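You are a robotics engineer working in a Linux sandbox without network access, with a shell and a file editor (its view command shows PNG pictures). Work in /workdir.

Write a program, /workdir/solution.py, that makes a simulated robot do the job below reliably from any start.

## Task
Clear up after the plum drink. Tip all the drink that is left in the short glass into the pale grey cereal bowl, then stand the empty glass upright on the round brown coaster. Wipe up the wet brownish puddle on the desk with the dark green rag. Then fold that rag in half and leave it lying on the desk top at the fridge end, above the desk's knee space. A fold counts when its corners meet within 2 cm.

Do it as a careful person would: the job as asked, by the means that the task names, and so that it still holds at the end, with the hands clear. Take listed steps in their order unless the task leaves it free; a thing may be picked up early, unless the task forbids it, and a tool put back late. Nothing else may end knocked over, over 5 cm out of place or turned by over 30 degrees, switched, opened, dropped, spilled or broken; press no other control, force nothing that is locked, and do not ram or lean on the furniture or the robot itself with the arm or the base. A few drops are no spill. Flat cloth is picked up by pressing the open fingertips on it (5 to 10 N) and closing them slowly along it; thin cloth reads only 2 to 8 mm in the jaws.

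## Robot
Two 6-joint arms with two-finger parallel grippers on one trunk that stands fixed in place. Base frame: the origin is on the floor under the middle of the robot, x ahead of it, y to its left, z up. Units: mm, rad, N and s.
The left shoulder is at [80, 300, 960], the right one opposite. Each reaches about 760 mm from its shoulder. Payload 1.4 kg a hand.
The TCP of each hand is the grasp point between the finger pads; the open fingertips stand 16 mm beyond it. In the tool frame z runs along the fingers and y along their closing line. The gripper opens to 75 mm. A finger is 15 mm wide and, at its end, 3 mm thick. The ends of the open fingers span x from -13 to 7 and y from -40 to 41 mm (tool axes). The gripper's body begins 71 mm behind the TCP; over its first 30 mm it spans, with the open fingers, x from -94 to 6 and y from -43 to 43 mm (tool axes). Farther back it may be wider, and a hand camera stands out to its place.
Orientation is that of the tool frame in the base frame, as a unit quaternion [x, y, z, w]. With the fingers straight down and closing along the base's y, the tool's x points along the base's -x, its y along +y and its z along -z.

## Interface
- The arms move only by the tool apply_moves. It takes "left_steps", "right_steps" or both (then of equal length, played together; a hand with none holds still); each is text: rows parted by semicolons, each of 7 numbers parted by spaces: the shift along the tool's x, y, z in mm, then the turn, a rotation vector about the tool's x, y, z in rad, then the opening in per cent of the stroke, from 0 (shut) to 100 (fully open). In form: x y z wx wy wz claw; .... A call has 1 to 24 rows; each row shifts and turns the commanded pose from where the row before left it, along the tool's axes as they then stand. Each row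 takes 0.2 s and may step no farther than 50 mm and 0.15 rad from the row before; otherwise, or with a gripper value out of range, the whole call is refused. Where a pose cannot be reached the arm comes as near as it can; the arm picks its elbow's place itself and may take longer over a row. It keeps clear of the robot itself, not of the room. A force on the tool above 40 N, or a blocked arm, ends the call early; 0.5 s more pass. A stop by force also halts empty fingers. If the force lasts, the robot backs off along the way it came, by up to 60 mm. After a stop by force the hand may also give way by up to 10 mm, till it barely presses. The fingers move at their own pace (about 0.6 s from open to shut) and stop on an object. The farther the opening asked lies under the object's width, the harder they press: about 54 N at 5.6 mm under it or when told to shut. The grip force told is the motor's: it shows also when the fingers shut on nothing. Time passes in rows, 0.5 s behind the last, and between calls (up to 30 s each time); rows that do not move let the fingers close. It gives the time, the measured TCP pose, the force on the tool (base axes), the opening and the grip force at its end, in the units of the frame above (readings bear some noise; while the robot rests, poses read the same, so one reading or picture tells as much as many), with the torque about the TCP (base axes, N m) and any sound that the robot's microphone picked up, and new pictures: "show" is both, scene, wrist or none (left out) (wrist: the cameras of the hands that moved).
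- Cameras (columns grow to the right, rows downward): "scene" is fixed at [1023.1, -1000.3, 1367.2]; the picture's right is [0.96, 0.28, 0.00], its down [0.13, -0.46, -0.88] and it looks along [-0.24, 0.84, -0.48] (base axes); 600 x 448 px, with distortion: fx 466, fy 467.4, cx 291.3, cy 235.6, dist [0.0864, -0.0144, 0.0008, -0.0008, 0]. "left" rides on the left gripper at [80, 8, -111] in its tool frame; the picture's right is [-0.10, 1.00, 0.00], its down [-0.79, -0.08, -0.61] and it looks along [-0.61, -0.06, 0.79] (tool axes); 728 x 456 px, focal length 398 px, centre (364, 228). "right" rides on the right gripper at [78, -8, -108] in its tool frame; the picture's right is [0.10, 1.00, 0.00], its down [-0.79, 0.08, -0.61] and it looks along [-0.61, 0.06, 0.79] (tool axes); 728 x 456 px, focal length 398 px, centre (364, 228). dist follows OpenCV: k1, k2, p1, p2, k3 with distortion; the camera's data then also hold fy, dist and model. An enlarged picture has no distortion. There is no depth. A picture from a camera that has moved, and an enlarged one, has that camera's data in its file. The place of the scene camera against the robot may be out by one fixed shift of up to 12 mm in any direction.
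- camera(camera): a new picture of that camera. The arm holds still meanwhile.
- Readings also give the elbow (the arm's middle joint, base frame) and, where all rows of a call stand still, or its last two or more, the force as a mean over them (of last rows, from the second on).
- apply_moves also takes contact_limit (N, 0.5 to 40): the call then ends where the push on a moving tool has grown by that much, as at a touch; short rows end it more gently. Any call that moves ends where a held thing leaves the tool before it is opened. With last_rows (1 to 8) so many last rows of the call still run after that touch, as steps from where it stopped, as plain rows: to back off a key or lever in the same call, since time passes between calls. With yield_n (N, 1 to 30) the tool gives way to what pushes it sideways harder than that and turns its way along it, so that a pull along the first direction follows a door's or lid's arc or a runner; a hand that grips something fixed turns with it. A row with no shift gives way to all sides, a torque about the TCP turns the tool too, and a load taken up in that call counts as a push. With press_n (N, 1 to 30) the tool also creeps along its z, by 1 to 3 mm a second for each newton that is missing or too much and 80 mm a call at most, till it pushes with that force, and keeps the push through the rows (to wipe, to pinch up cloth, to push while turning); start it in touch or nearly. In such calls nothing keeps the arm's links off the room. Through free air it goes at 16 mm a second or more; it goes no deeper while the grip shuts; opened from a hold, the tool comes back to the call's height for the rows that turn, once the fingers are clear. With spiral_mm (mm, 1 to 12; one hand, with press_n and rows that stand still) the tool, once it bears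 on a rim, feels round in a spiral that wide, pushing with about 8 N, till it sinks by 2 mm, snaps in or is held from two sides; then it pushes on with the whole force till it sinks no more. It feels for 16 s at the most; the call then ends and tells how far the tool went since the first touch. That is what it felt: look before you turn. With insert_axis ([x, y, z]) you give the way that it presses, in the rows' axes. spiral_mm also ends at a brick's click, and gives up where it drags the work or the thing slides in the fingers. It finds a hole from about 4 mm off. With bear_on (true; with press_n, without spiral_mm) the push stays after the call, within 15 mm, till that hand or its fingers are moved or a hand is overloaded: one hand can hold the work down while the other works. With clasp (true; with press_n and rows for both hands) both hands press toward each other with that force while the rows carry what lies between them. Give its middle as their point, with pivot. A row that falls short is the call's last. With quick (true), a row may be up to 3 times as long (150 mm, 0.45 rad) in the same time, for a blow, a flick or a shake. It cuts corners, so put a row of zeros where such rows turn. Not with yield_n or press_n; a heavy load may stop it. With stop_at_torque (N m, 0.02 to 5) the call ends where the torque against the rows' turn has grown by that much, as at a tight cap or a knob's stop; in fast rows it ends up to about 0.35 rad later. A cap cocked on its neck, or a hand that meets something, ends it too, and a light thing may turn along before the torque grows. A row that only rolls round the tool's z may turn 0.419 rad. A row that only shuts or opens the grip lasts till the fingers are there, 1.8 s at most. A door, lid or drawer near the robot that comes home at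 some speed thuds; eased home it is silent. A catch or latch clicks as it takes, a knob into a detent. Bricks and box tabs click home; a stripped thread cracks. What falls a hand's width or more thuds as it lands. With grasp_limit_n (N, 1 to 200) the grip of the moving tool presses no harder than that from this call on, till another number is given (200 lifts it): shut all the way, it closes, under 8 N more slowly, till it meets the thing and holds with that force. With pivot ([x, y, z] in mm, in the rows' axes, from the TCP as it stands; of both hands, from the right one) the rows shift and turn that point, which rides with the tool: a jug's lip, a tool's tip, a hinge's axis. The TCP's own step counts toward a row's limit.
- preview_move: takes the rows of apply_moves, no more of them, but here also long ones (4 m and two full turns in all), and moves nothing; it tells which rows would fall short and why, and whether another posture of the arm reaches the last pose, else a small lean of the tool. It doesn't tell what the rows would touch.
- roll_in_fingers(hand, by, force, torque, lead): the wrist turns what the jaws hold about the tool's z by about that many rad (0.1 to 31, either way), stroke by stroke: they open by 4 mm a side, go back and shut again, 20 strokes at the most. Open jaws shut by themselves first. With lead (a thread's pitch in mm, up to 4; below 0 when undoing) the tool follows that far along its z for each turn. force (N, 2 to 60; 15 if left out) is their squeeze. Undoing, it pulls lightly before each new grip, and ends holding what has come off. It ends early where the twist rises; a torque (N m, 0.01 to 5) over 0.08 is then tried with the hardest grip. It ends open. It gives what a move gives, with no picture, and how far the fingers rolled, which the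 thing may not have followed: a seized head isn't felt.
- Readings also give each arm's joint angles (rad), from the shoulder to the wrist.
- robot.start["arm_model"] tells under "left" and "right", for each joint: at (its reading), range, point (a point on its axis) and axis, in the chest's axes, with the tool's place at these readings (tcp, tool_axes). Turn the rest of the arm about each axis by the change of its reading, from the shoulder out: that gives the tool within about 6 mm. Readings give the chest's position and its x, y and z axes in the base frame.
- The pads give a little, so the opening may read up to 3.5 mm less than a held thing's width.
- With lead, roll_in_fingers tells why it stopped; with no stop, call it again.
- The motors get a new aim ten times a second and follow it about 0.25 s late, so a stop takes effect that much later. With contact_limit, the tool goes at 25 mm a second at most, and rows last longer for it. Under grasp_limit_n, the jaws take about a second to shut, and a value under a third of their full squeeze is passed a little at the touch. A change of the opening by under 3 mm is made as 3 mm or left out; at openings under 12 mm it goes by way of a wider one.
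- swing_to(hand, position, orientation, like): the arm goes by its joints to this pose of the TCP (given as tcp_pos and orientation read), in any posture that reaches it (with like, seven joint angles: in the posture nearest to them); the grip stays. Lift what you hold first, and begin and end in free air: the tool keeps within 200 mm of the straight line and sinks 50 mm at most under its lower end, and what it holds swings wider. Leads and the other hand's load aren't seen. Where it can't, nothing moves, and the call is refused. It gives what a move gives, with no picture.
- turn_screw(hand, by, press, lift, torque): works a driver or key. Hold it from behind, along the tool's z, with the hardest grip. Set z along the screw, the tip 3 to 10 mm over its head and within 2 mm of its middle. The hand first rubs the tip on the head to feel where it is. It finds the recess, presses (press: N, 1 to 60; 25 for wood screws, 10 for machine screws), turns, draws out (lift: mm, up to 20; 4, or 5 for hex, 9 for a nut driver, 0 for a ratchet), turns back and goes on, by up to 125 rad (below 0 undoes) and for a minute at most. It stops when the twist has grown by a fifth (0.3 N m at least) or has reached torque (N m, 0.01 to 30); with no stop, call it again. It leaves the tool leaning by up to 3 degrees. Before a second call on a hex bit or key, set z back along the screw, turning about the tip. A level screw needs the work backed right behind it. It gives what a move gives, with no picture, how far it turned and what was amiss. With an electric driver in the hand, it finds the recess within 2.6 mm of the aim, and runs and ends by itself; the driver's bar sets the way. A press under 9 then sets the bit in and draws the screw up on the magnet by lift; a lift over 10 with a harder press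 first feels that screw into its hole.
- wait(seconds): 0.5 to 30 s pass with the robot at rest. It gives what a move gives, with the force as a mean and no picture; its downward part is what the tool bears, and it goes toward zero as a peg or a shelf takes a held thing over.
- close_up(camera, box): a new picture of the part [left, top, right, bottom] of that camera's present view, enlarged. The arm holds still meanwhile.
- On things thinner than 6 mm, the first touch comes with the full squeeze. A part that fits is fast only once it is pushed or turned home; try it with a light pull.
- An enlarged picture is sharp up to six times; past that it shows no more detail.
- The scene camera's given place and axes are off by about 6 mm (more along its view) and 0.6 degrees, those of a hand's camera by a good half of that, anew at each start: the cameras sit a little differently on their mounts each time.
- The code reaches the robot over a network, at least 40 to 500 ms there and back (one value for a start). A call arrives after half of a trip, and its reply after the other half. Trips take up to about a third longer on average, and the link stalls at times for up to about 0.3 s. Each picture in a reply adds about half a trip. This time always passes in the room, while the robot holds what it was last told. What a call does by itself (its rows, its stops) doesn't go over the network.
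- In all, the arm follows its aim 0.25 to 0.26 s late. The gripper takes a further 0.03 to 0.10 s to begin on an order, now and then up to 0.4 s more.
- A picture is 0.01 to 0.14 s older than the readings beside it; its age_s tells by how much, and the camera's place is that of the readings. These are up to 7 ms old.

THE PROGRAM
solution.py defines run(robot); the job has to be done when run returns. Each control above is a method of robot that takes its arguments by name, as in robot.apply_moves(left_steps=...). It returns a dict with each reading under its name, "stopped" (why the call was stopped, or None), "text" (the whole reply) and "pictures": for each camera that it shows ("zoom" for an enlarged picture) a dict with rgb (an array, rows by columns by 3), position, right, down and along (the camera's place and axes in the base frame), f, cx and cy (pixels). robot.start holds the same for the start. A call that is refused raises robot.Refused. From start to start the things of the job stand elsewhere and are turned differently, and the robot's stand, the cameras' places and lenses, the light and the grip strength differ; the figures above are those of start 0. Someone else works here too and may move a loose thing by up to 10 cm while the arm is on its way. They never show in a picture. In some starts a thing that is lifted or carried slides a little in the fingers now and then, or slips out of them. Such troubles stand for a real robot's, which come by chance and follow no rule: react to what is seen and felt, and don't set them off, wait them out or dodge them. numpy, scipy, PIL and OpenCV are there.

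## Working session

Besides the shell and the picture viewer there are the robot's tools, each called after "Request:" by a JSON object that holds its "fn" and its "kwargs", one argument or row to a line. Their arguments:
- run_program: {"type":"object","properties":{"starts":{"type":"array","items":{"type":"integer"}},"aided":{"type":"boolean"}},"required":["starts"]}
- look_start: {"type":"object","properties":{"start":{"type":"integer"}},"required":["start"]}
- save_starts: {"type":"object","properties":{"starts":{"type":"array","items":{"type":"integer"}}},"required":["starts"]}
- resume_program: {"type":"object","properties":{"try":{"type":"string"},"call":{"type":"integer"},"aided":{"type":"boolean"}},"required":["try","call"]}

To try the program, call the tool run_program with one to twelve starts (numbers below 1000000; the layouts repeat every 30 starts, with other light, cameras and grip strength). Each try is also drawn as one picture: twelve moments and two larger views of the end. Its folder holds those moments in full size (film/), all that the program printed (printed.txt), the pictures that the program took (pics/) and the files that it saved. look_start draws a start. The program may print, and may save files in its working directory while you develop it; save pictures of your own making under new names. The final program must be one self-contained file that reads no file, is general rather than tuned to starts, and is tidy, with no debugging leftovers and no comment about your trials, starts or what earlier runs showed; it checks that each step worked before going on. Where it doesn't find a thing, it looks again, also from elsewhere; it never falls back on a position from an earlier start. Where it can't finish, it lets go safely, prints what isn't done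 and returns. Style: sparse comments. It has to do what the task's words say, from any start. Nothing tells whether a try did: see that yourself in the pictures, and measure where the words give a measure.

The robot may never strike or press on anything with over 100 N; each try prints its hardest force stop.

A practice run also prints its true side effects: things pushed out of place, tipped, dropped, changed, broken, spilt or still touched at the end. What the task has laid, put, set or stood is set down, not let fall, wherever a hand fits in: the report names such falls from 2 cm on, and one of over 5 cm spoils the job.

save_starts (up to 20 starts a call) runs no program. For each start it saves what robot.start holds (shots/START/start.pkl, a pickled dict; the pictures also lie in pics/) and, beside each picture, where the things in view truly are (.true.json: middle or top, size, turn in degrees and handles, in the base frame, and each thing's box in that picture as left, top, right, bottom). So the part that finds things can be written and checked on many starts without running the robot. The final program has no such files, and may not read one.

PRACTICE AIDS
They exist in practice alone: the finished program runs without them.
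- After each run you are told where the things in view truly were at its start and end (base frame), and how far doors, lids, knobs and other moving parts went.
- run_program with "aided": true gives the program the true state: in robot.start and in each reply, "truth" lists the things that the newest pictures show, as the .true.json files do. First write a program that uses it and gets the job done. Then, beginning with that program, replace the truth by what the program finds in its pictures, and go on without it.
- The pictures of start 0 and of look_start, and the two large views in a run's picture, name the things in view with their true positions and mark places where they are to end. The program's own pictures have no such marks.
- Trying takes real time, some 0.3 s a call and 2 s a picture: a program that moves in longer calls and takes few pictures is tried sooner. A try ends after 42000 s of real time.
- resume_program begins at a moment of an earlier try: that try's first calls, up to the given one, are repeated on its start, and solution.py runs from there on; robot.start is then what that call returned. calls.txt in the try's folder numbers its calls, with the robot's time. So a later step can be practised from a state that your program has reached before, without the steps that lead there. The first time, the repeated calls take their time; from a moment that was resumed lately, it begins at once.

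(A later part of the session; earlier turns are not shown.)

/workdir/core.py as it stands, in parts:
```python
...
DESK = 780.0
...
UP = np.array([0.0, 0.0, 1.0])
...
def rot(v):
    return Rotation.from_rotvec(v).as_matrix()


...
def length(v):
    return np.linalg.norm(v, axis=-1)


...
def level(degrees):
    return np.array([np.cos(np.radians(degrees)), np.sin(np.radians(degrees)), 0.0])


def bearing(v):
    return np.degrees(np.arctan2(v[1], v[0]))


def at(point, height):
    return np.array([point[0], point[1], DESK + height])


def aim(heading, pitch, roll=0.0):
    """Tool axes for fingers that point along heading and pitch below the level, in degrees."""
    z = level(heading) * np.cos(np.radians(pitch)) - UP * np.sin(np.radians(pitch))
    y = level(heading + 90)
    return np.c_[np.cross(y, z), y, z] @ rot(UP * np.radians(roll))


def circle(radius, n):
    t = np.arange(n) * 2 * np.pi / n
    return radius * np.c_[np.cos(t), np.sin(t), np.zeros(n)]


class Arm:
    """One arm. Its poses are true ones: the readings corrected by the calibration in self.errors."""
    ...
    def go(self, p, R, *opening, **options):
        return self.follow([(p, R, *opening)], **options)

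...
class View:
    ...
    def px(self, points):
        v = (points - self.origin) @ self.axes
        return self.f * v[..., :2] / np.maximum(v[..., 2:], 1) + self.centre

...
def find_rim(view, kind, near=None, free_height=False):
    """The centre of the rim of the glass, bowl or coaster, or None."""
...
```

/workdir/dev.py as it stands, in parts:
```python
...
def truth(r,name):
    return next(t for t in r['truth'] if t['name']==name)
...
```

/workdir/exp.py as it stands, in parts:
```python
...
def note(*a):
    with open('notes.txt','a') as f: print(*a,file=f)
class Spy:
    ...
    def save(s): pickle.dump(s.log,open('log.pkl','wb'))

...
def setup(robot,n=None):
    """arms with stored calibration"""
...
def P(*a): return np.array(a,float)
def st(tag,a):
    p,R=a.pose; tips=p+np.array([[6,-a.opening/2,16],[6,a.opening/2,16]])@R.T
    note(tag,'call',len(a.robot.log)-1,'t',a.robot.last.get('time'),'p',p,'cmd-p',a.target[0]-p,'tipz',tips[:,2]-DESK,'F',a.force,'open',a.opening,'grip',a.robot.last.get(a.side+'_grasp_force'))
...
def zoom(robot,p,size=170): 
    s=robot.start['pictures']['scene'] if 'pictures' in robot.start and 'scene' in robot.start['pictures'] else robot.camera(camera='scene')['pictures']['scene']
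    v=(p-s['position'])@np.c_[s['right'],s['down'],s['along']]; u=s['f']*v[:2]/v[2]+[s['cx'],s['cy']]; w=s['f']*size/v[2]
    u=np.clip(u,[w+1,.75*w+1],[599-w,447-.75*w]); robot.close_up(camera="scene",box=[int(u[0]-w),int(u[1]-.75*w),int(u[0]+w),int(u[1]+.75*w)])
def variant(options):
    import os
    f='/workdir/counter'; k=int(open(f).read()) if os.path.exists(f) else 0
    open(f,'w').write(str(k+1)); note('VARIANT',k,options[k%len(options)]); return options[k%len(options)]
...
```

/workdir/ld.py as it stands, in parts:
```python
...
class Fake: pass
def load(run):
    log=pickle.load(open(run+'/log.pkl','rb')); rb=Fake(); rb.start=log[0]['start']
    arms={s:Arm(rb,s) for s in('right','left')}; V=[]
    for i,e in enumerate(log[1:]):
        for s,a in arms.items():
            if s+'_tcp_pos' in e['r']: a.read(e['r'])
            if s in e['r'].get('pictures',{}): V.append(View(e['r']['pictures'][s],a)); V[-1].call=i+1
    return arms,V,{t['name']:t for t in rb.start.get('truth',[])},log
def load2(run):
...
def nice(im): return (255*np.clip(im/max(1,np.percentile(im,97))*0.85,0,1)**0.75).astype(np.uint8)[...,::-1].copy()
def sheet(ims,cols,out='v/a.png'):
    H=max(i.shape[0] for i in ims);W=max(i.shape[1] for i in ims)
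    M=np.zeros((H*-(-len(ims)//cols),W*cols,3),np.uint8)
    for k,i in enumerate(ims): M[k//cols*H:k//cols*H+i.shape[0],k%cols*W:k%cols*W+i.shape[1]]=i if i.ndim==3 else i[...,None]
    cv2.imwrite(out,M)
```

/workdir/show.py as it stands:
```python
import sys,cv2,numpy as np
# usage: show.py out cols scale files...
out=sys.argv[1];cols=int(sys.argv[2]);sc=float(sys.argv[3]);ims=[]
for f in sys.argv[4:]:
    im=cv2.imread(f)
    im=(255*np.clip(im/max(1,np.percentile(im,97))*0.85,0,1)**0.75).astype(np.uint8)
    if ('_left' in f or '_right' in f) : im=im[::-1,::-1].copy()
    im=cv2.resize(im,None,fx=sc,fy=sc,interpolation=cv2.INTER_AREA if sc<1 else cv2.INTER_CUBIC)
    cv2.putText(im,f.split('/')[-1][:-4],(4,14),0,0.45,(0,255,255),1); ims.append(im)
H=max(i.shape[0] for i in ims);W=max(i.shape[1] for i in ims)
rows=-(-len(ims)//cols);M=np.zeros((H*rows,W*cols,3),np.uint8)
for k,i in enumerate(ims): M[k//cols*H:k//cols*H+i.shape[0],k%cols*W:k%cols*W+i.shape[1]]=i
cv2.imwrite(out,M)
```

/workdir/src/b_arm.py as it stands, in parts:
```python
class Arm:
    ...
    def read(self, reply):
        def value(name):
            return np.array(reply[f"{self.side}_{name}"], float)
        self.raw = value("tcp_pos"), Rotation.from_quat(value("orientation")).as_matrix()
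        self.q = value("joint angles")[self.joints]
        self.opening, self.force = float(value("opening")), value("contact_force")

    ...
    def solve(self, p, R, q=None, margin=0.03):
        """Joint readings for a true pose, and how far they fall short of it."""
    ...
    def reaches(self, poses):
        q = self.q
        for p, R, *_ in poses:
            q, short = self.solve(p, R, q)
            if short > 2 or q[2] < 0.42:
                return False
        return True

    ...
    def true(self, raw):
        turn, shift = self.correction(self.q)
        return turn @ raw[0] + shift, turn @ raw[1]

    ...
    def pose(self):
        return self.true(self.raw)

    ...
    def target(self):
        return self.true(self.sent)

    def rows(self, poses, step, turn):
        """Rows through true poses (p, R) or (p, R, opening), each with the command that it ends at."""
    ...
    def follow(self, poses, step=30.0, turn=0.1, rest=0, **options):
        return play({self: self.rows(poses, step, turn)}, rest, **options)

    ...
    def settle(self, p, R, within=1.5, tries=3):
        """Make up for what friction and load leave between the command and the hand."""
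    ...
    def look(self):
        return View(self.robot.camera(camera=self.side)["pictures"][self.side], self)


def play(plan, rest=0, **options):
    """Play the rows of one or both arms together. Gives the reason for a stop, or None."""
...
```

Request:
{"fn": "run_program", "kwargs": {
  "starts": [5,1,38,25],
  "aided": true
}}

```text
start 5: the program ran to its end; ended at 64 s after 47 calls; force stops 0; side effects: none; picture: runs/016_start5/film.png
truly, at the start (base frame, mm): short glass middle [751.0, -376.0, 816.0], turned 174.0 degrees; cereal bowl middle [723.0, -160.0, 814.0], turned -1.0 degrees; coaster middle [513.0, -287.0, 783.0], turned 13.0 degrees; green rag middle [553.0, 159.0, 787.0], its own corners [[446.0, 231.0, 783.0], [449.0, 216.0, 790.0], [626.0, 250.0, 790.0], [625.0, 253.0, 783.0]], 53% lying open; desk top fridge end top [790.0, -140.0, 780.0], turned -90.0 degrees; wide desk drawer middle [652.0, -126.0, 670.0], slid to 0.0 (shut 0.0, open 340.0)
truly, at the end (base frame, mm): short glass middle [751.0, -376.0, 816.0], turned 174.0 degrees; cereal bowl middle [723.0, -160.0, 814.0], turned -1.0 degrees; coaster middle [513.0, -287.0, 783.0], turned 13.0 degrees; green rag middle [546.0, 141.0, 788.0], its own corners [[449.0, 230.0, 783.0], [452.0, 195.0, 793.0], [620.0, 218.0, 794.0], [629.0, 236.0, 784.0]], 55% lying open; desk top fridge end top [790.0, -140.0, 780.0], turned -90.0 degrees; wide desk drawer middle [652.0, -126.0, 670.0], slid to 0.0 (shut 0.0, open 340.0)
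truly, parts that move: wide desk drawer slides from 0 (shut) to 340 (open) mm: 0 at the start, 0 to 0 on the way, 0 at the end; chair seat turns from 0 (shut) to 360 (open) degrees: 0 at the start, 0 to 0 on the way, 0 at the end

start 1: the program ran to its end; ended at 83 s after 56 calls; force stops 0; side effects: none; picture: runs/016_start1/film.png
truly, at the start (base frame, mm): short glass middle [720.0, -245.0, 816.0], turned -60.0 degrees; cereal bowl middle [753.0, -79.0, 814.0], turned 91.0 degrees; coaster middle [552.0, -328.0, 783.0], turned -77.0 degrees; green rag middle [553.0, 209.0, 787.0], its own corners [[446.0, 281.0, 783.0], [449.0, 266.0, 790.0], [626.0, 300.0, 790.0], [625.0, 303.0, 783.0]], 53% lying open; desk top fridge end top [790.0, -90.0, 780.0], turned -90.0 degrees; wide desk drawer middle [652.0, -76.0, 670.0], slid to 0.0 (shut 0.0, open 340.0)
truly, at the end (base frame, mm): short glass middle [720.0, -245.0, 816.0], turned -60.0 degrees; cereal bowl middle [753.0, -79.0, 814.0], turned 91.0 degrees; coaster middle [552.0, -328.0, 783.0], turned -77.0 degrees; green rag middle [550.0, 145.0, 787.0], its own corners [[451.0, 231.0, 783.0], [466.0, 210.0, 790.0], [627.0, 224.0, 794.0], [630.0, 235.0, 784.0]], 53% lying open; desk top fridge end top [790.0, -90.0, 780.0], turned -90.0 degrees; wide desk drawer middle [652.0, -76.0, 670.0], slid to 0.0 (shut 0.0, open 340.0)
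truly, parts that move: wide desk drawer slides from 0 (shut) to 340 (open) mm: 0 at the start, 0 to 0 on the way, 0 at the end; chair seat turns from 0 (shut) to 360 (open) degrees: 0 at the start, 0 to 0 on the way, 0 at the end

start 38: the program crashed; ended at 40 s after 31 calls; force stops 0; side effects: rag is still touched; rag was laid on the spill, not wiped over it; picture: runs/016_start38/film.png
truly, at the start (base frame, mm): short glass middle [806.0, -302.0, 816.0], turned 132.0 degrees; cereal bowl middle [800.0, -113.0, 814.0], turned 151.0 degrees; coaster middle [560.0, -284.0, 783.0], turned 13.0 degrees; green rag middle [553.0, 209.0, 787.0], its own corners [[446.0, 281.0, 783.0], [449.0, 266.0, 790.0], [626.0, 300.0, 790.0], [625.0, 303.0, 783.0]], 53% lying open; wide desk drawer middle [652.0, -76.0, 670.0], slid to 0.0 (shut 0.0, open 340.0)
truly, at the end (base frame, mm): short glass middle [806.0, -302.0, 816.0], turned 132.0 degrees; cereal bowl middle [800.0, -113.0, 814.0], turned 151.0 degrees; coaster middle [560.0, -284.0, 783.0], turned 13.0 degrees; green rag middle [549.0, 110.0, 814.0], its own corners [[458.0, 238.0, 783.0], [471.0, 68.0, 903.0], [613.0, 69.0, 925.0], [636.0, 229.0, 784.0]], 59% lying open; wide desk drawer middle [652.0, -76.0, 670.0], slid to 0.0 (shut 0.0, open 340.0)
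truly, parts that move: wide desk drawer slides from 0 (shut) to 340 (open) mm: 0 at the start, 0 to 0 on the way, 0 at the end; chair seat turns from 0 (shut) to 360 (open) degrees: 0 at the start, 0 to 0 on the way, 0 at the end
Traceback (most recent call last):
  File "solution.py", line 5, in run
    try: main(robot,r,l)
         ~~~~^^^^^^^^^^^
  File "solution.py", line 40, in main
    rag(robot); zoom(robot,at(C[1]+90*e-140*n,40),260)
                ~~~~^^^^^^^^^^^^^^^^^^^^^^^^^^^^^^^^^^
  File "/workdir/exp.py", line 71, in zoom
    robot.close_up(camera='scene',box=[int(u[0]-w),int(u[1]-.75*w),int(u[0]+w),int(u[1]+.75*w)])
    ~~~~~~~~~~~~~~^^^^^^^^^^^^^^^^^^^^^^^^^^^^^^^^^^^^^^^^^^^^^^^^^^^^^^^^^^^^^^^^^^^^^^^^^^^^^^
  File "/workdir/exp.py", line 12, in f
    r=getattr(s.r,n)(**kw); s.log.append(dict(call=n,kw=kw,r=r))
Refused: -5 is not a number from 0 to 600

start 25: the program ran to its end; ended at 89 s after 54 calls; force stops 0; side effects: none; picture: runs/016_start25/film.png
truly, at the start (base frame, mm): short glass middle [788.0, -341.0, 816.0], turned -50.0 degrees; cereal bowl middle [682.0, -147.0, 814.0], turned -125.0 degrees; coaster middle [549.0, -369.0, 783.0], turned -68.0 degrees; green rag middle [553.0, 209.0, 787.0], its own corners [[446.0, 281.0, 783.0], [449.0, 266.0, 790.0], [626.0, 300.0, 790.0], [625.0, 303.0, 783.0]], 53% lying open; desk top fridge end top [790.0, -90.0, 780.0], turned -90.0 degrees; wide desk drawer middle [652.0, -76.0, 670.0], slid to 0.0 (shut 0.0, open 340.0)
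truly, at the end (base frame, mm): short glass middle [788.0, -341.0, 816.0], turned -50.0 degrees; cereal bowl middle [682.0, -147.0, 814.0], turned -125.0 degrees; coaster middle [549.0, -369.0, 783.0], turned -68.0 degrees; green rag middle [552.0, 146.0, 787.0], its own corners [[457.0, 236.0, 783.0], [466.0, 208.0, 793.0], [627.0, 223.0, 794.0], [636.0, 237.0, 784.0]], 54% lying open; desk top fridge end top [790.0, -90.0, 780.0], turned -90.0 degrees; wide desk drawer middle [652.0, -76.0, 670.0], slid to 0.0 (shut 0.0, open 340.0)
truly, parts that move: wide desk drawer slides from 0 (shut) to 340 (open) mm: 0 at the start, 0 to 0 on the way, 0 at the end; chair seat turns from 0 (shut) to 360 (open) degrees: 0 at the start, 0 to 0 on the way, 0 at the end
```

```bash
cd /workdir; sed -i 's/robot.close_up(camera=.scene.,box=.*/u=np.clip(u,[w+1,.75*w+1],[599-w,447-.75*w]); robot.close_up(camera="scene",box=[int(u[0]-w),int(u[1]-.75*w),int(u[0]+w),int(u[1]+.75*w)])/' exp.py; for n in 5 1 25; do echo == $n; cut -c1-150 runs/016_start$n/notes.txt | grep -v -e slid -e ragpose -e above -e "'h'"; done; grep -e shut -e VAR -e pressed runs/016_start38/notes.txt; python3 show.py v/a.png 6 0.48 runs/016_start1/pics/*zoom*.png runs/016_start5/pics/*zoom*.png runs/016_start25/pics/*zoom*.png
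```

```text
== 5
VARIANT 0 (26, 40, 2, 3, 45, -58, 0)
   RAG  call 10 [[451, 225, 783], [451, 210, 790], [630, 216, 790], [629, 219, 783]] open 0.53 top 793.0 outline [[636, 53], [629, 219], [451, 225], [
pressed call 17 t 22.7 p [453.5 204.  808.8] cmd-p [-2.6 -3.4 -9.4] tipz [12.5 13.9] F [0.2 1.4 1.6] open 39.4 grip 0.1
pressed call 17 t 22.7 p [625.1 214.2 807.2] cmd-p [-2.4 -0.2 -6.5] tipz [ 9.6 11. ] F [ 1.5 -0.8  3.1] open 40.2 grip 0.4
shut call 19 t 25.7 p [467.6 195.7 807.6] cmd-p [-4.2 -6.7 -8.9] tipz [12.1 12.2] F [0.7 2.5 1.3] open 3.4 grip 15.5
shut call 19 t 25.7 p [616.5 206.4 805.9] cmd-p [-7.6 -2.3 -5.7] tipz [8.9 9.1] F [5.4 0.9 3.2] open 3.6 grip 14.4
   RAG  call 20 [[459, 227, 783], [468, 202, 792], [617, 205, 804], [636, 222, 784]] open 0.52 top 804.0 outline [[642, 59], [636, 222], [459, 227], [
90 call 22 t 30.8 p [469.8  47.6 919.8] cmd-p [-0.1  0.2 10.9] tipz [124. 124.] F [ 3.3  4.7 -0.1] open 3.4 grip 15.1
90 call 22 t 30.8 p [610.5  67.5 927.6] cmd-p [ 0.2 -2.4  3.8] tipz [131.1 131.1] F [-11.7   3.8  -2. ] open 3.6 grip 13.3
   RAG  call 23 [[452, 223, 783], [471, 54, 906], [604, 68, 920], [631, 224, 784]] open 0.58 top 920.0 outline [[643, 59], [631, 224], [452, 223], [45
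175 call 25 t 35.8 p [476.6 -88.1 825.4] cmd-p [-3.1 -2.1 -3.4] tipz [29.7 29.7] F [0.7 1.4 1.5] open 3.4 grip 15.8
175 call 25 t 35.8 p [613.4 -69.1 818.2] cmd-p [ 0.2 -3.2  3.9] tipz [22.4 22.4] F [-6.6  4.   0. ] open 3.6 grip 13.3
   RAG  call 26 [[453, 221, 783], [479, -83, 815], [608, -66, 812], [632, 220, 784]] open 0.95 top 815.0 outline [[624, -83], [632, 220], [453, 221], 
90 call 28 t 40.7 p [468.9  47.4 928. ] cmd-p [0.6 0.6 2.7] tipz [132.3 132.3] F [-6.5 -5.9 -1.8] open 3.4 grip 14.4
90 call 28 t 40.7 p [609.8  64.7 932.9] cmd-p [ 0.5  0.5 -1.7] tipz [136.5 136.5] F [-13.3   4.2  -3.4] open 3.6 grip 14.5
   RAG  call 29 [[453, 222, 783], [472, 53, 915], [602, 63, 921], [633, 218, 784]] open 0.63 top 921.0 outline [[635, 29], [633, 218], [453, 222], [46
5 call 31 t 45.3 p [465.3 180.  819.1] cmd-p [0.  6.2 3. ] tipz [23.3 23.3] F [-3.9 -5.4  0.2] open 3.4 grip 15.4
5 call 31 t 45.3 p [604.4 199.3 809.3] cmd-p [ 3.9  3.1 14. ] tipz [12.4 12.3] F [ 1.5 -0.6 -1.6] open 3.6 grip 13.6
   RAG  call 32 [[452, 227, 783], [468, 184, 803], [604, 194, 806], [631, 225, 784]] open 0.54 top 806.0 outline [[642, 61], [631, 225], [452, 227], [
   RAG down call 35 [[457, 235, 783], [468, 193, 794], [608, 195, 805], [637, 224, 784]] open 0.54 top 805.0 outline [[640, 62], [637, 224], [457, 235
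down call 35 t 47.4 p [466.7 187.7 810. ] cmd-p [-2.6  0.6 -4.2] tipz [14.3 14.4] F [-2.3 -3.8  1.3] open 3.4 grip 15.3
down call 35 t 47.4 p [607.6 199.9 806.9] cmd-p [0.5 4.3 0.2] tipz [10. 10.] F [ 6.3 -1.1  3.6] open 3.6 grip 14.1
   RAG open call 37 [[457, 233, 783], [461, 199, 794], [622, 210, 802], [637, 228, 784]] open 0.54 top 804.0 outline [[640, 61], [637, 228], [457, 233
   RAG  call 39 [[449, 230, 783], [452, 195, 793], [620, 218, 794], [629, 236, 784]] open 0.55 top 804.0 outline [[644, 70], [629, 236], [449, 230], [
== 1
VARIANT 3 (26, 40, 0, 3, 45, -58, 6)
   RAG  call 17 [[455, 232, 783], [456, 217, 790], [634, 223, 790], [634, 226, 783]] open 0.53 top 792.0 outline [[640, 61], [634, 226], [455, 232], [
pressed call 26 t 36.6 p [459.  211.1 808.8] cmd-p [ -3.5  -2.9 -10.1] tipz [13.3 13.3] F [-0.6 -1.5  3.3] open 39.3 grip 0.1
pressed call 26 t 36.6 p [626.9 220.8 807.1] cmd-p [ 0.5  0.8 -7.2] tipz [10.3 10.1] F [8.7 0.  5.4] open 40.3 grip 0.2
shut call 28 t 40.0 p [472.1 203.3 808.2] cmd-p [-4.1 -6.8 -9.5] tipz [12.7 12.7] F [1.8 1.6 1.9] open 4.2 grip 14.2
shut call 28 t 40.0 p [618.5 213.  807.2] cmd-p [-5.2 -0.8 -7.4] tipz [10.3 10.3] F [5.9 0.8 4.3] open 3.6 grip 12.2
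   RAG  call 29 [[463, 236, 783], [476, 210, 791], [619, 211, 796], [636, 226, 784]] open 0.52 top 798.0 outline [[641, 63], [636, 226], [463, 236], [
90 call 31 t 45.5 p [473.4  56.9 919.9] cmd-p [ 1.4 -2.1 10.7] tipz [124.1 124. ] F [ 3.1  3.4 -0.1] open 4.2 grip 13.5
90 call 31 t 45.5 p [615.3  72.1 934.2] cmd-p [-1.   0.2 -2.8] tipz [137.7 137.8] F [-10.4   4.6  -1.7] open 3.6 grip 10.9
   RAG  call 32 [[456, 230, 783], [476, 63, 904], [602, 75, 906], [634, 228, 784]] open 0.56 top 910.0 outline [[641, 63], [634, 228], [456, 230], [46
175 call 34 t 50.9 p [480.9 -80.9 825. ] cmd-p [-2.2 -2.3 -3. ] tipz [29.3 29.3] F [1.  0.7 0.9] open 4.2 grip 13.5
175 call 34 t 50.9 p [618.7 -66.1 828. ] cmd-p [-1.6  1.1 -6. ] tipz [32.4 32.4] F [-4.2  1.8  1. ] open 3.6 grip 10.7
   RAG  call 35 [[455, 226, 783], [485, -75, 812], [617, -65, 815], [634, 225, 784]] open 0.94 top 819.0 outline [[632, -76], [634, 225], [455, 226], 
90 call 37 t 56.4 p [475.7  54.5 928.5] cmd-p [-1.2  0.5  2.2] tipz [132.8 132.8] F [-3.1 -4.  -1.1] open 4.2 grip 14.0
90 call 37 t 56.4 p [613.8  69.7 919.2] cmd-p [ 1.3  2.1 12.5] tipz [122.6 122.6] F [ 9.1 -3.4  0.8] open 3.6 grip 10.6
   RAG  call 38 [[454, 226, 783], [481, 59, 914], [604, 68, 901], [634, 225, 784]] open 0.63 top 920.0 outline [[641, 30], [634, 225], [454, 226], [46
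5 call 40 t 61.4 p [472.3 188.6 821.5] cmd-p [-2.   4.7  0.6] tipz [25.8 25.8] F [-5.3 -6.6  0.8] open 4.2 grip 13.8
5 call 40 t 61.4 p [608.4 205.7 816.9] cmd-p [3.3 3.6 6.5] tipz [20.  19.9] F [ 4.9 -1.5  0.8] open 3.6 grip 10.7
   RAG  call 41 [[454, 226, 783], [478, 192, 804], [608, 201, 805], [633, 226, 784]] open 0.53 top 810.0 outline [[644, 60], [633, 226], [454, 226], [
   RAG down call 44 [[457, 232, 783], [480, 202, 793], [613, 207, 799], [635, 230, 784]] open 0.53 top 800.0 outline [[644, 65], [635, 230], [457, 232
down call 44 t 64.0 p [473.6 198.4 810.2] cmd-p [-5.   3.4 -4.3] tipz [14.5 14.5] F [-3.4 -4.3  2.4] open 4.2 grip 14.2
down call 44 t 64.0 p [612.4 212.8 810.3] cmd-p [ 0.1  4.8 -3.3] tipz [13.4 13.4] F [ 3.1 -1.   2.4] open 3.6 grip 11.0
   RAG open call 46 [[458, 236, 783], [473, 214, 790], [626, 219, 797], [635, 230, 784]] open 0.53 top 799.0 outline [[644, 65], [635, 230], [458, 236
   RAG  call 48 [[451, 231, 783], [466, 210, 790], [627, 224, 794], [630, 235, 784]] open 0.53 top 799.0 outline [[645, 71], [630, 235], [451, 231], [
== 25
VARIANT 1 (26, 40, 2, 3, 45, -58, 6)
   RAG  call 17 [[456, 231, 783], [457, 216, 790], [635, 222, 790], [635, 225, 783]] open 0.53 top 792.0 outline [[641, 60], [635, 225], [456, 231], [
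pressed call 24 t 37.6 p [459.6 208.6 810.3] cmd-p [ -2.3  -1.9 -10.9] tipz [14.  15.4] F [-0.1  1.   4. ] open 40.0 grip 0.2
pressed call 24 t 37.6 p [628.8 219.7 808.2] cmd-p [-0.7  0.6 -7.6] tipz [10.5 12. ] F [ 6.3 -0.3  4.6] open 40.0 grip 0.6
shut call 26 t 41.1 p [473.4 200.7 809.6] cmd-p [ -3.8  -5.7 -10.8] tipz [14.1 14.2] F [-2.1 -2.2  1.8] open 2.2 grip 58.2
shut call 26 t 41.1 p [620.6 212.9 807.6] cmd-p [-6.6 -1.9 -7.5] tipz [10.6 10.7] F [7.8 1.3 3.3] open 2.8 grip 58.2
   RAG  call 27 [[465, 235, 783], [477, 208, 794], [622, 211, 802], [641, 227, 784]] open 0.52 top 802.0 outline [[644, 64], [641, 227], [465, 235], [
90 call 29 t 47.2 p [475.7  54.2 919.4] cmd-p [-0.5 -0.2 11.1] tipz [123.6 123.6] F [4.9 4.4 1.5] open 2.2 grip 58.1
90 call 29 t 47.2 p [615.   73.  925.3] cmd-p [-0.  -1.6  6.1] tipz [128.9 128.9] F [ 1.   0.5 -1. ] open 2.8 grip 58.3
   RAG  call 30 [[460, 234, 783], [480, 62, 906], [610, 72, 913], [639, 229, 784]] open 0.57 top 913.0 outline [[644, 64], [639, 229], [460, 234], [46
175 call 32 t 53.3 p [480.1 -82.9 823.8] cmd-p [-0.4 -1.3 -1.8] tipz [28.2 28.2] F [-0.4  0.6  2. ] open 2.0 grip 58.0
175 call 32 t 53.3 p [619.9 -64.5 812.4] cmd-p [-2.  -1.6  9.4] tipz [16.9 16.9] F [12.  -6.5 -0.2] open 2.8 grip 58.0
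   RAG  call 33 [[458, 229, 783], [487, -77, 814], [621, -64, 802], [638, 228, 784]] open 0.95 top 814.0 outline [[634, -76], [638, 228], [458, 229], 
90 call 35 t 59.4 p [475.8  51.2 928.4] cmd-p [-0.3  2.8  2.2] tipz [132.8 132.8] F [-4.4 -3.6 -1.1] open 2.0 grip 57.9
90 call 35 t 59.4 p [614.8  71.2 921.8] cmd-p [0.3 0.2 9.6] tipz [125.4 125.4] F [ 0.5 -1.  -1.7] open 2.8 grip 57.8
   RAG  call 36 [[458, 229, 783], [482, 57, 916], [609, 67, 912], [637, 228, 784]] open 0.63 top 916.0 outline [[642, 33], [637, 228], [458, 229], [46
5 call 38 t 65.0 p [474.8 186.1 820.9] cmd-p [-3.3  6.2  1.1] tipz [25.1 25.1] F [1.3 0.3 1.2] open 2.0 grip 57.5
5 call 38 t 65.0 p [609.6 206.3 813.9] cmd-p [2.8 1.9 9.5] tipz [16.9 16.9] F [ 7.4 -1.6 -0.3] open 2.8 grip 57.6
   RAG  call 39 [[458, 230, 783], [482, 191, 805], [610, 201, 808], [637, 229, 784]] open 0.54 top 808.0 outline [[645, 63], [637, 229], [458, 230], [
   RAG down call 42 [[462, 234, 783], [483, 201, 795], [613, 202, 803], [640, 230, 784]] open 0.54 top 803.0 outline [[644, 64], [640, 230], [462, 234
down call 42 t 68.3 p [475.8 196.7 810.9] cmd-p [-5.5  3.7 -5.2] tipz [15.2 15.3] F [-5.7 -8.8  1.6] open 2.0 grip 58.2
down call 42 t 68.3 p [611.9 208.7 808.3] cmd-p [ 1.5  7.5 -1.2] tipz [11.3 11.4] F [ 6.3 -2.5  3. ] open 2.8 grip 58.0
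   RAG open call 44 [[462, 239, 783], [475, 212, 794], [624, 221, 799], [641, 233, 784]] open 0.53 top 801.0 outline [[645, 68], [641, 233], [462, 239
   RAG  call 46 [[457, 236, 783], [466, 208, 793], [627, 223, 794], [636, 237, 784]] open 0.54 top 801.0 outline [[647, 72], [636, 237], [457, 236], [
VARIANT 2 (22, 38, 2, 3, 45, -58, 0)
pressed call 24 t 31.3 p [455.8 217.  811.6] cmd-p [ -3.4  -5.8 -12.2] tipz [15.4 16.8] F [-0.3 -0.8  3. ] open 37.4 grip 0.0
pressed call 24 t 31.3 p [624.9 222.5 805.9] cmd-p [ 2.   1.6 -5.2] tipz [8.3 9.6] F [6.6 0.3 4.9] open 38.2 grip 0.1
shut call 26 t 34.9 p [468.4 211.8 809.6] cmd-p [ -4.1 -11.6 -10.6] tipz [14.2 14.3] F [1.6 2.2 2.2] open 2.9 grip 6.3
shut call 26 t 34.9 p [618.7 215.  805.3] cmd-p [-5.1  0.4 -5.3] tipz [8.3 8.5] F [7.2 0.4 3.7] open 3.8 grip 9.3
```

View /workdir/v/a.png

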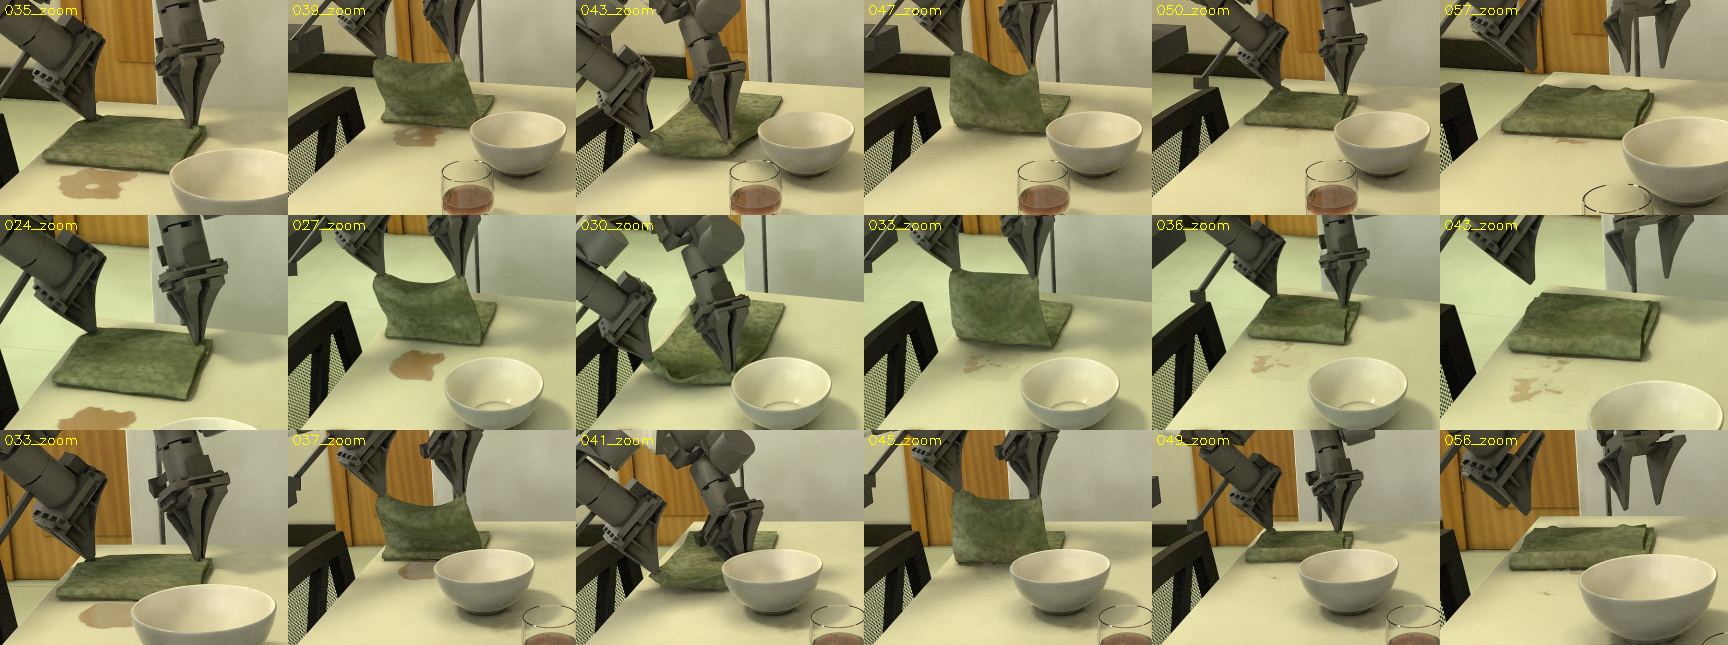

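```bash
cd /workdir; cat > t22.py <<'E'
from ld import *
ims=[]
for n in(5,1,25):
    arms,V,log=load2(f'runs/016_start{n}')
    for v in V:
        im=nice(v.rgb)
        for c in np.array(v.T['green rag']['own_corners']): cv2.circle(im,tuple(v.px(c).astype(int).tolist()),3,(0,0,255),1)
        ims.append(cv2.resize(im[::-1,::-1],None,fx=.8,fy=.8))
sheet(ims,3)
E
python3 t22.py
```

```text
(no output)
```

View /workdir/v/a.png

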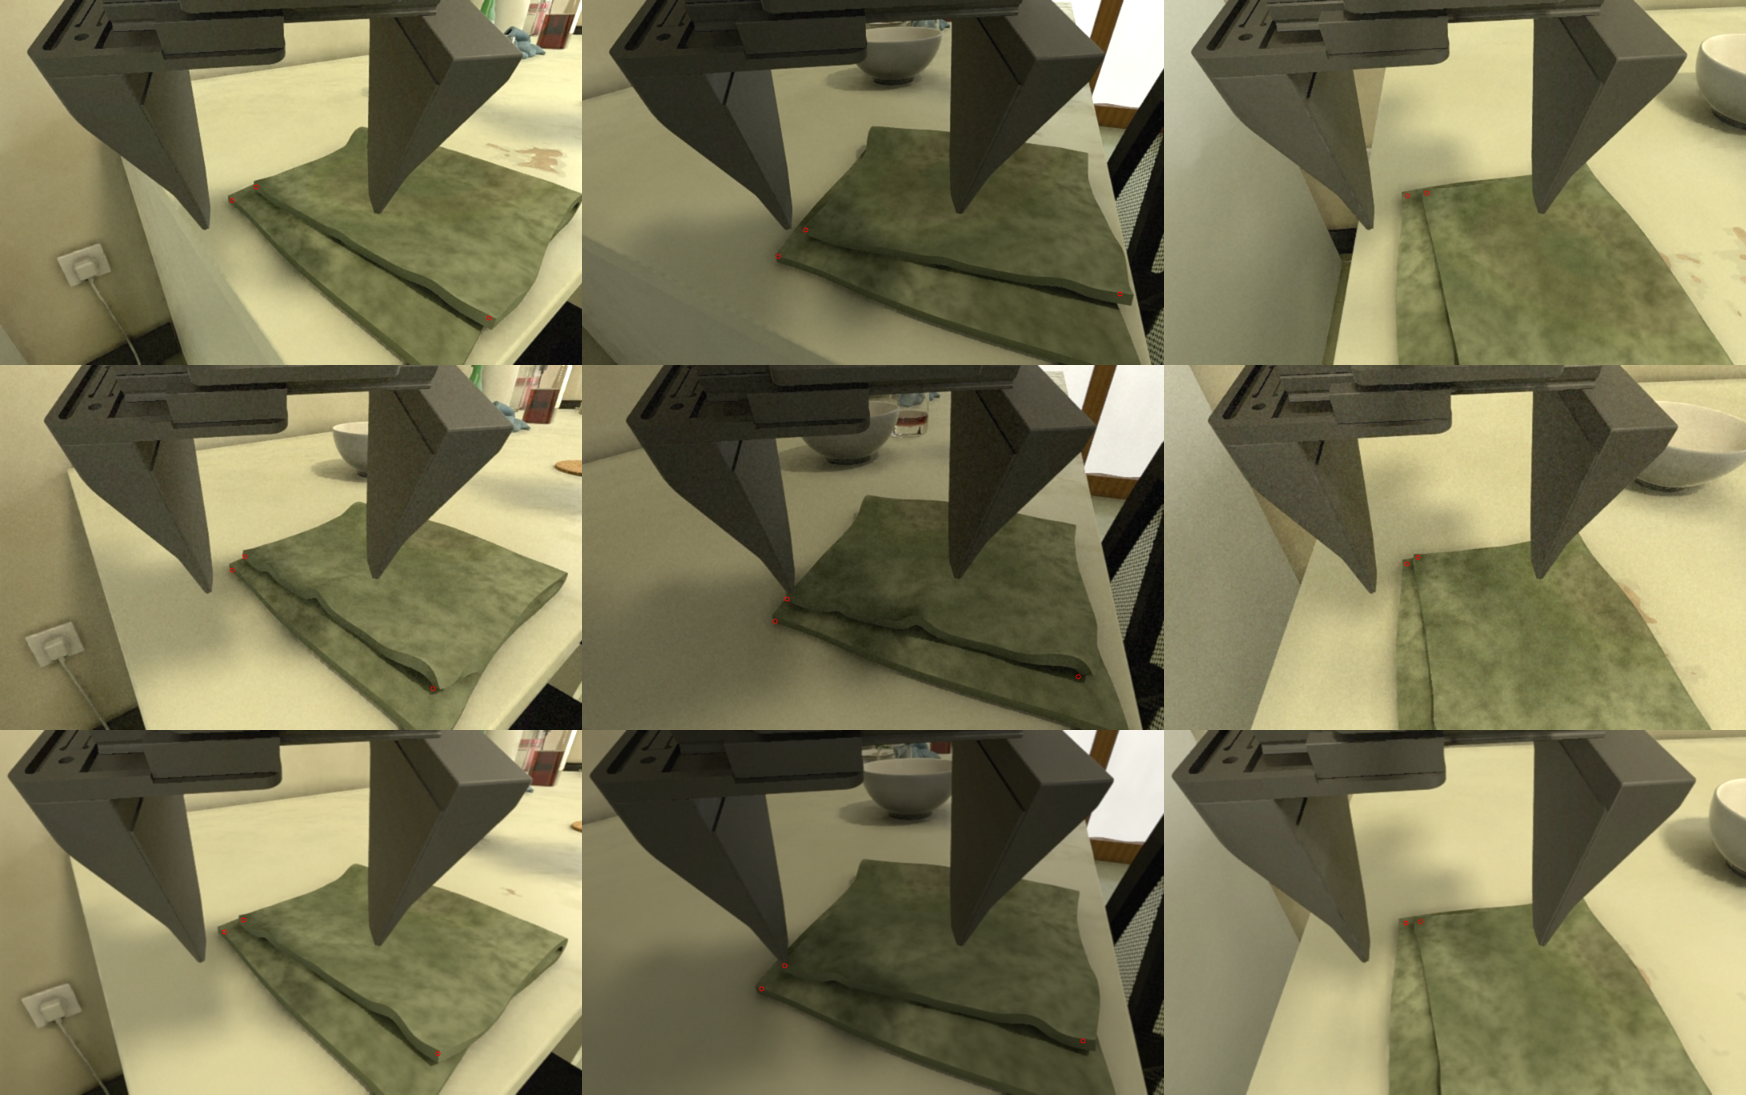

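```bash
cd /workdir; cat > t23.py <<'E'
from ld import *
HAND=np.array([(-3,-40,8,10),(-3,40,8,10),(-12,-48,-30,20),(-12,48,-30,20),(-20,-45,-65,28),(-20,45,-65,28),(-72,-25,-86,30),(-72,25,-86,30),(-44,0,-140,38),(-70,0,-175,50),(80,0,-113,24)],float)
def clear(p,R,cyls):
    c=p+HAND[:,:3]@R.T; best=(c[:,2]-DESK-HAND[:,3]).min()
    for m,rad,h in cyls:
        d=np.hypot(np.maximum(length(c[:,:2]-m[:2])-rad,0),np.maximum(c[:,2]-DESK-h,0))-HAND[:,3]; best=min(best,d.min())
    return best
for n in (0,2,3,7,8,10,16,25,27):
    rb=Fake(); rb.start=pickle.load(open(f'shots/{n}/start.pkl','rb')); r=Arm(rb,'right')
    import json
    T={t['name']:t for t in json.load(open(f'shots/{n}/pics/000_scene.true.json'))['things']}
    G,B,C=(np.array(T[k]['centre']) for k in('short glass','cereal bowl','coaster'))
    S=np.array([60,-300,0]); h=bearing(G-S)
    ok=[p for p in(25,28,30,32,35,38,40) if r.reaches([(at(G,50),aim(h,p)),(at(G,130),aim(h,p))])]
    okc=[p for p in(25,28,30,32,35,38,40) if r.reaches([(at(C,130),aim(bearing(C-S),p)),(at(C,56),aim(bearing(C-S),p))])]
    print(n,'grasp',ok,'clear',round(clear(at(G,50),aim(h,32),[(B,75,68)])),'place',okc)
    for p in(30,35):
      res=[]
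      for dh in(-20,0,15,30,45,60):
        for be in(45,60,75,90,-60,-75,-90):
            hh=bearing(B-S)+dh*np.sign(be); a=level(hh+be); R0=aim(hh,p)
            for H in(95,105,115,125,140):
                poses=[]
                for t in(0,30,55,75,95,118):
                    Q=rot(np.radians(t)*np.cross(UP,a)); lip=at(B-15*a,H+max(0,62*np.cos(np.radians(t))**2))
                    poses.append((lip-Q@(33*a+22*UP),Q@R0))
                if min(clear(*x,[(B,75,68)]) for x in poses)>15: break
            if r.reaches(poses): res.append((H,dh,be))
      print('   pour',p,sorted(res)[:8],len(res))
E
time python3 t23.py
```

```text
0 grasp [] clear 18 place [25, 28, 30, 32, 35, 38, 40]
   pour 30 [] 0
   pour 35 [] 0
2 grasp [] clear 18 place [25, 28, 30, 32, 35, 38, 40]
   pour 30 [] 0
   pour 35 [] 0
3 grasp [25, 28, 30, 32, 35, 38, 40] clear 18 place [25, 28, 30, 32, 35, 38, 40]
   pour 30 [] 0
   pour 35 [] 0
7 grasp [25, 28, 30, 32, 35, 38, 40] clear 18 place [25, 28, 30, 32, 35, 38, 40]
   pour 30 [] 0
   pour 35 [] 0
8 grasp [] clear 18 place [25, 28, 30, 32, 35, 38, 40]
   pour 30 [] 0
   pour 35 [] 0
10 grasp [25, 28] clear 18 place [25, 28, 30, 32, 35, 38, 40]
   pour 30 [(105, 45, 45), (115, 15, -60), (115, 15, 60), (140, 30, -90), (140, 30, 90)] 5
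   pour 35 [(125, 15, -60), (125, 15, 60), (140, 30, -90), (140, 30, 90)] 4
16 grasp [25, 28, 30, 32, 35, 38] clear 18 place [25, 28, 30, 32, 35, 38, 40]
   pour 30 [] 0
   pour 35 [] 0
25 grasp [] clear 18 place [25, 28, 30, 32, 35, 38, 40]
   pour 30 [(115, 15, -60), (115, 15, 60)] 2
   pour 35 [] 0
27 grasp [] clear 18 place [25, 28, 30, 32, 35, 38, 40]
   pour 30 [] 0
   pour 35 [] 0
real	0m9.982s
user	0m9.:00s
sys	0m0.112s
```

```bash
cd /workdir; cat > t24.py <<'E'
from ld import *
np.set_printoptions(precision=2)
rb=Fake(); rb.start=pickle.load(open('shots/0/start.pkl','rb')); r=Arm(rb,'right')
for z in(50,90,130,170):
  row=[]
  for p in(0,10,20,25,30,35,40,45):
    q=r.q;best=[]
    for x in range(600,860,2):
        q,s=r.solve(at((x,-300),z),aim(0,p),q)
        if s<1: best.append((x,q[2]))
    row.append((p,max(x for x,e in best if e>=.42),max(x for x,e in best)))
  print(z,row)
print(r.solve(at((782,-198),50),aim(8,30)))
E
python3 t24.py; grep -h -o "the arm is stretched[^)]*" runs/*/notes.txt | head
```

```text
50 [(0, 826, 830), (10, 820, 824), (20, 804, 808), (25, 792, 796), (30, 778, 782), (35, 762, 766), (40, 746, 750), (45, 728, 730)]
90 [(0, 832, 834), (10, 822, 826), (20, 802, 806), (25, 790, 794), (30, 774, 778), (35, 758, 762), (40, 740, 744), (45, 720, 724)]
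130 [(0, 834, 836), (10, 820, 824), (20, 798, 802), (25, 784, 788), (30, 768, 772), (35, 750, 754), (40, 730, 734), (45, 710, 714)]
170 [(0, 832, 836), (10, 816, 820), (20, 792, 794), (25, 776, 778), (30, 758, 762), (35, 738, 742), (40, 718, 720), (45, 696, 700)]
(array([0.14, 1.69, 0.06, 0.5 , 1.57, 0.  ]), np.float64(7.883991879859644))
the arm is stretched; short by 8.0 mm and 0.017 rad
the arm is stretched; short by 5.0 mm and 0.0 rad
the arm is stretched; short by 8.0 mm and 0.0 rad
the arm is stretched; short by 11.0 mm and 0.017 rad
```

```bash
cd /workdir; cat > t25.py <<'E'
exec(open('t23.py').read().split('for n in')[0])
import json
np.set_printoptions(precision=2)
for n in (0,3,8,10,16):
    rb=Fake(); rb.start=pickle.load(open(f'shots/{n}/start.pkl','rb')); r=Arm(rb,'right')
    T={t['name']:t for t in json.load(open(f'shots/{n}/pics/000_scene.true.json'))['things']}
    G,B,C=(np.array(T[k]['centre']) for k in('short glass','cereal bowl','coaster'))
    S=np.array([60,-300,0]); h=bearing(B-S); print(n,length((B-S)[:2]))
    for p in(22,28,35):
      res=[]
      for be in(60,70,80,90,100):
        for back in(0,10,20,30,40):
            for H in(90,100,110,120,130,140):
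                poses=[]
                for t in(45,60,75,90,105,118):
                    Q=rot(np.radians(t)*np.cross(UP,level(be))); Z=rot(UP*np.radians(h-bearing((Q@aim(0,p))[:,2])))
                    lip=at(B-15*level(h+90)-back*level(h),max(H,80+62*np.cos(np.radians(t))))
                    poses.append((lip-Z@Q@(33*level(be)+20*UP),Z@Q@aim(0,p)))
                if min(clear(*x,[(B,75,68)]) for x in poses)>12: break
            if r.reaches(poses):
                q=r.q
                for x in poses: q=r.solve(*x,q)[0]
                res.append((be,back,H,round(q[5],2))); break
      print('   pour',p,res)
E
time python3 t25.py | sed 's/np.float64//g'
```

```text
0 730.8214556237385
   pour 22 [(90, 0, 140, (-2.03)), (100, 0, 140, (-1.99))]
   pour 28 [(90, 0, 140, (-2.02)), (100, 0, 140, (-1.96))]
   pour 35 [(90, 20, 140, (-1.99)), (100, 10, 140, (-1.92))]
3 755.4230602781464
   pour 22 [(90, 20, 140, (-2.03)), (100, 10, 140, (-1.99))]
   pour 28 [(90, 30, 140, (-2.02)), (100, 20, 140, (-1.96))]
   pour 35 [(90, 40, 140, (-1.99)), (100, 30, 140, (-1.92))]
8 763.2620781880887
   pour 22 [(90, 20, 140, (-2.03)), (100, 20, 140, (-1.99))]
   pour 28 [(90, 40, 130, (-2.02)), (100, 30, 140, (-1.96))]
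   pour 35 [(100, 40, 140, (-1.92))]
10 615.1430727887619
   pour 22 [(90, 0, 140, (-2.03))]
   pour 28 [(90, 0, 140, (-2.02))]
   pour 35 [(90, 0, 140, (-2.0))]
16 740.8002429805217
   pour 22 [(90, 0, 140, (-2.03)), (100, 0, 140, (-1.99))]
   pour 28 [(90, 10, 140, (-2.02)), (100, 0, 140, (-1.96))]
   pour 35 [(90, 30, 140, (-1.99)), (100, 20, 140, (-1.92))]
real	0m8.468s
user	0m8.545s
sys	0m0.104s
```

```bash
cd /workdir; cat > solution.py <<'E'
import sys; sys.path.insert(0,'/workdir')
from exp import *
def run(robot):
    robot,r,l=setup(robot)
    try: main(robot,r,l)
    finally: robot.save()
def vantage(arm,target,heading,distance,height):
    R=aim(heading,min(np.degrees(np.arctan2(height,distance))+25,88))
    return at(target-distance*level(heading),height)-R@P(80,0,-110),R
def tr(robot,tag):
    robot.camera(camera='scene'); note('  T',tag,{k:v for k,v in robot.truth['short glass'].items() if k not in('name','box','size')})
def main(robot,r,l):
    top,H=variant([(110,115),(100,125),(114,105),(105,140)])
    G,B,C=(at(robot.truth[k]['centre'],0) for k in('short glass','cereal bowl','coaster'))
    S=P(60,-300,DESK); SL=P(60,300,DESK); h=bearing(G-S)
    play({r:r.rows([(P(430,-320,980),aim(0,65)),vantage(r,G,h,290,190)],30,.1),l:l.rows([(P(420,250,1010),aim(-10,72)),vantage(l,B,bearing(B-SL),400,260)],30,.1)},5)
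    v=r.look(); g=find_rim(v,'glass',G); note('rim',g,G); 
    for s,p,z in [(0,35,50),(0,32,52),(0,29,54),(0,26,56),(4,24,57),(8,23,58),(12,21,59),(15,20,60)]:
        if r.reaches([(at(G-s*level(h),z),aim(h,p))]): break
    note('plan',s,p,z); R=aim(h,p); grasp=at(G-s*level(h),z); pre=grasp-80*level(h)
    r.follow([(pre+60*UP,R,75),(pre+12*UP,R)],rest=2); r.settle(pre,R); r.follow([],rest=3); st('pre',r); r.look(); zoom(robot,at(G-80*level(h),40),200)
    r.go(grasp-35*level(h),R,step=10,rest=4); st('mid',r); r.look()
    r.go(grasp,R,step=10,rest=3); st('at',r); r.look(); tr(robot,'at')
    r.follow([(*r.target,0)],rest=1); st('shut',r); r.look(); zoom(robot,at(G-80*level(h),40),200); tr(robot,'shut')
    held=r.pose[1].T@(at(G,72)-r.pose[0]); note('held',held)
    r.follow([(grasp+20*UP-5*level(h),R),(grasp+100*UP-50*level(h),R)],step=12,rest=3); st('lift',r); r.look(); tr(robot,'lift'); l.look()
    hb=bearing(B-S); be=95
    for back in(0,10,20,30,40):
        poses=[]
        for t in(30,45,60,75,90,top):
            Q=rot(np.radians(t)*np.cross(UP,level(be))); Z=rot(UP*np.radians(hb-bearing((Q@aim(0,p))[:,2])))
            lip=at(B-15*level(hb+90)-(back+max(0,45-t))*level(hb),max(H,85+62*np.cos(np.radians(t))))
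            poses.append((lip-Z@Q@(33*level(be)+(72-z)*UP+s*level(0)),Z@Q@aim(0,p)))
        if r.reaches(poses): break
    note('back',back,r.reaches(poses))
    r.follow(poses[:2],step=15,turn=.06,rest=2); st('45',r); l.look(); zoom(robot,at(B,90),200)
    for k in(2,3,4,5):
        r.follow(poses[k:k+1],step=10,turn=.03,rest=3); st(f'pour{k}',r); zoom(robot,at(B,90),200); tr(robot,k); r.look()
    robot.wait(seconds=2); l.look(); r.look()
    r.follow(poses[-2::-1],step=15,turn=.1)
    hc=bearing(C-S); Rc=aim(hc,p); put=at(C-s*level(hc),z+6)
    r.follow([(at(0.5*(B+C)-30*level(hc),z+100),aim((hb+hc)/2,p)),(put+60*UP,Rc)],step=20,rest=2)
    l.follow([vantage(l,C,bearing(C-SL),400,260)],rest=5); l.look(); r.look(); tr(robot,'over'); st('over',r)
    r.go(put+20*UP,Rc,step=10,rest=1); r.settle(put+15*UP,Rc); st('near',r); r.look()
    for dz in(5,0,-5,-10,-15):
        r.go(put+dz*UP,Rc,step=5,rest=2); st(f'down{dz}',r); tr(robot,dz)
    zoom(robot,at(C,40),200)
    r.follow([(*r.pose,75)],rest=1); st('open',r); tr(robot,'open')
    r.go(r.target[0]+70*UP-25*level(hc),Rc,step=8,rest=1); r.follow([vantage(r,C,hc,200,230)],rest=5); r.look(); l.look(); tr(robot,'end')
E
rm -f counter
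```

```text
(no output)
```

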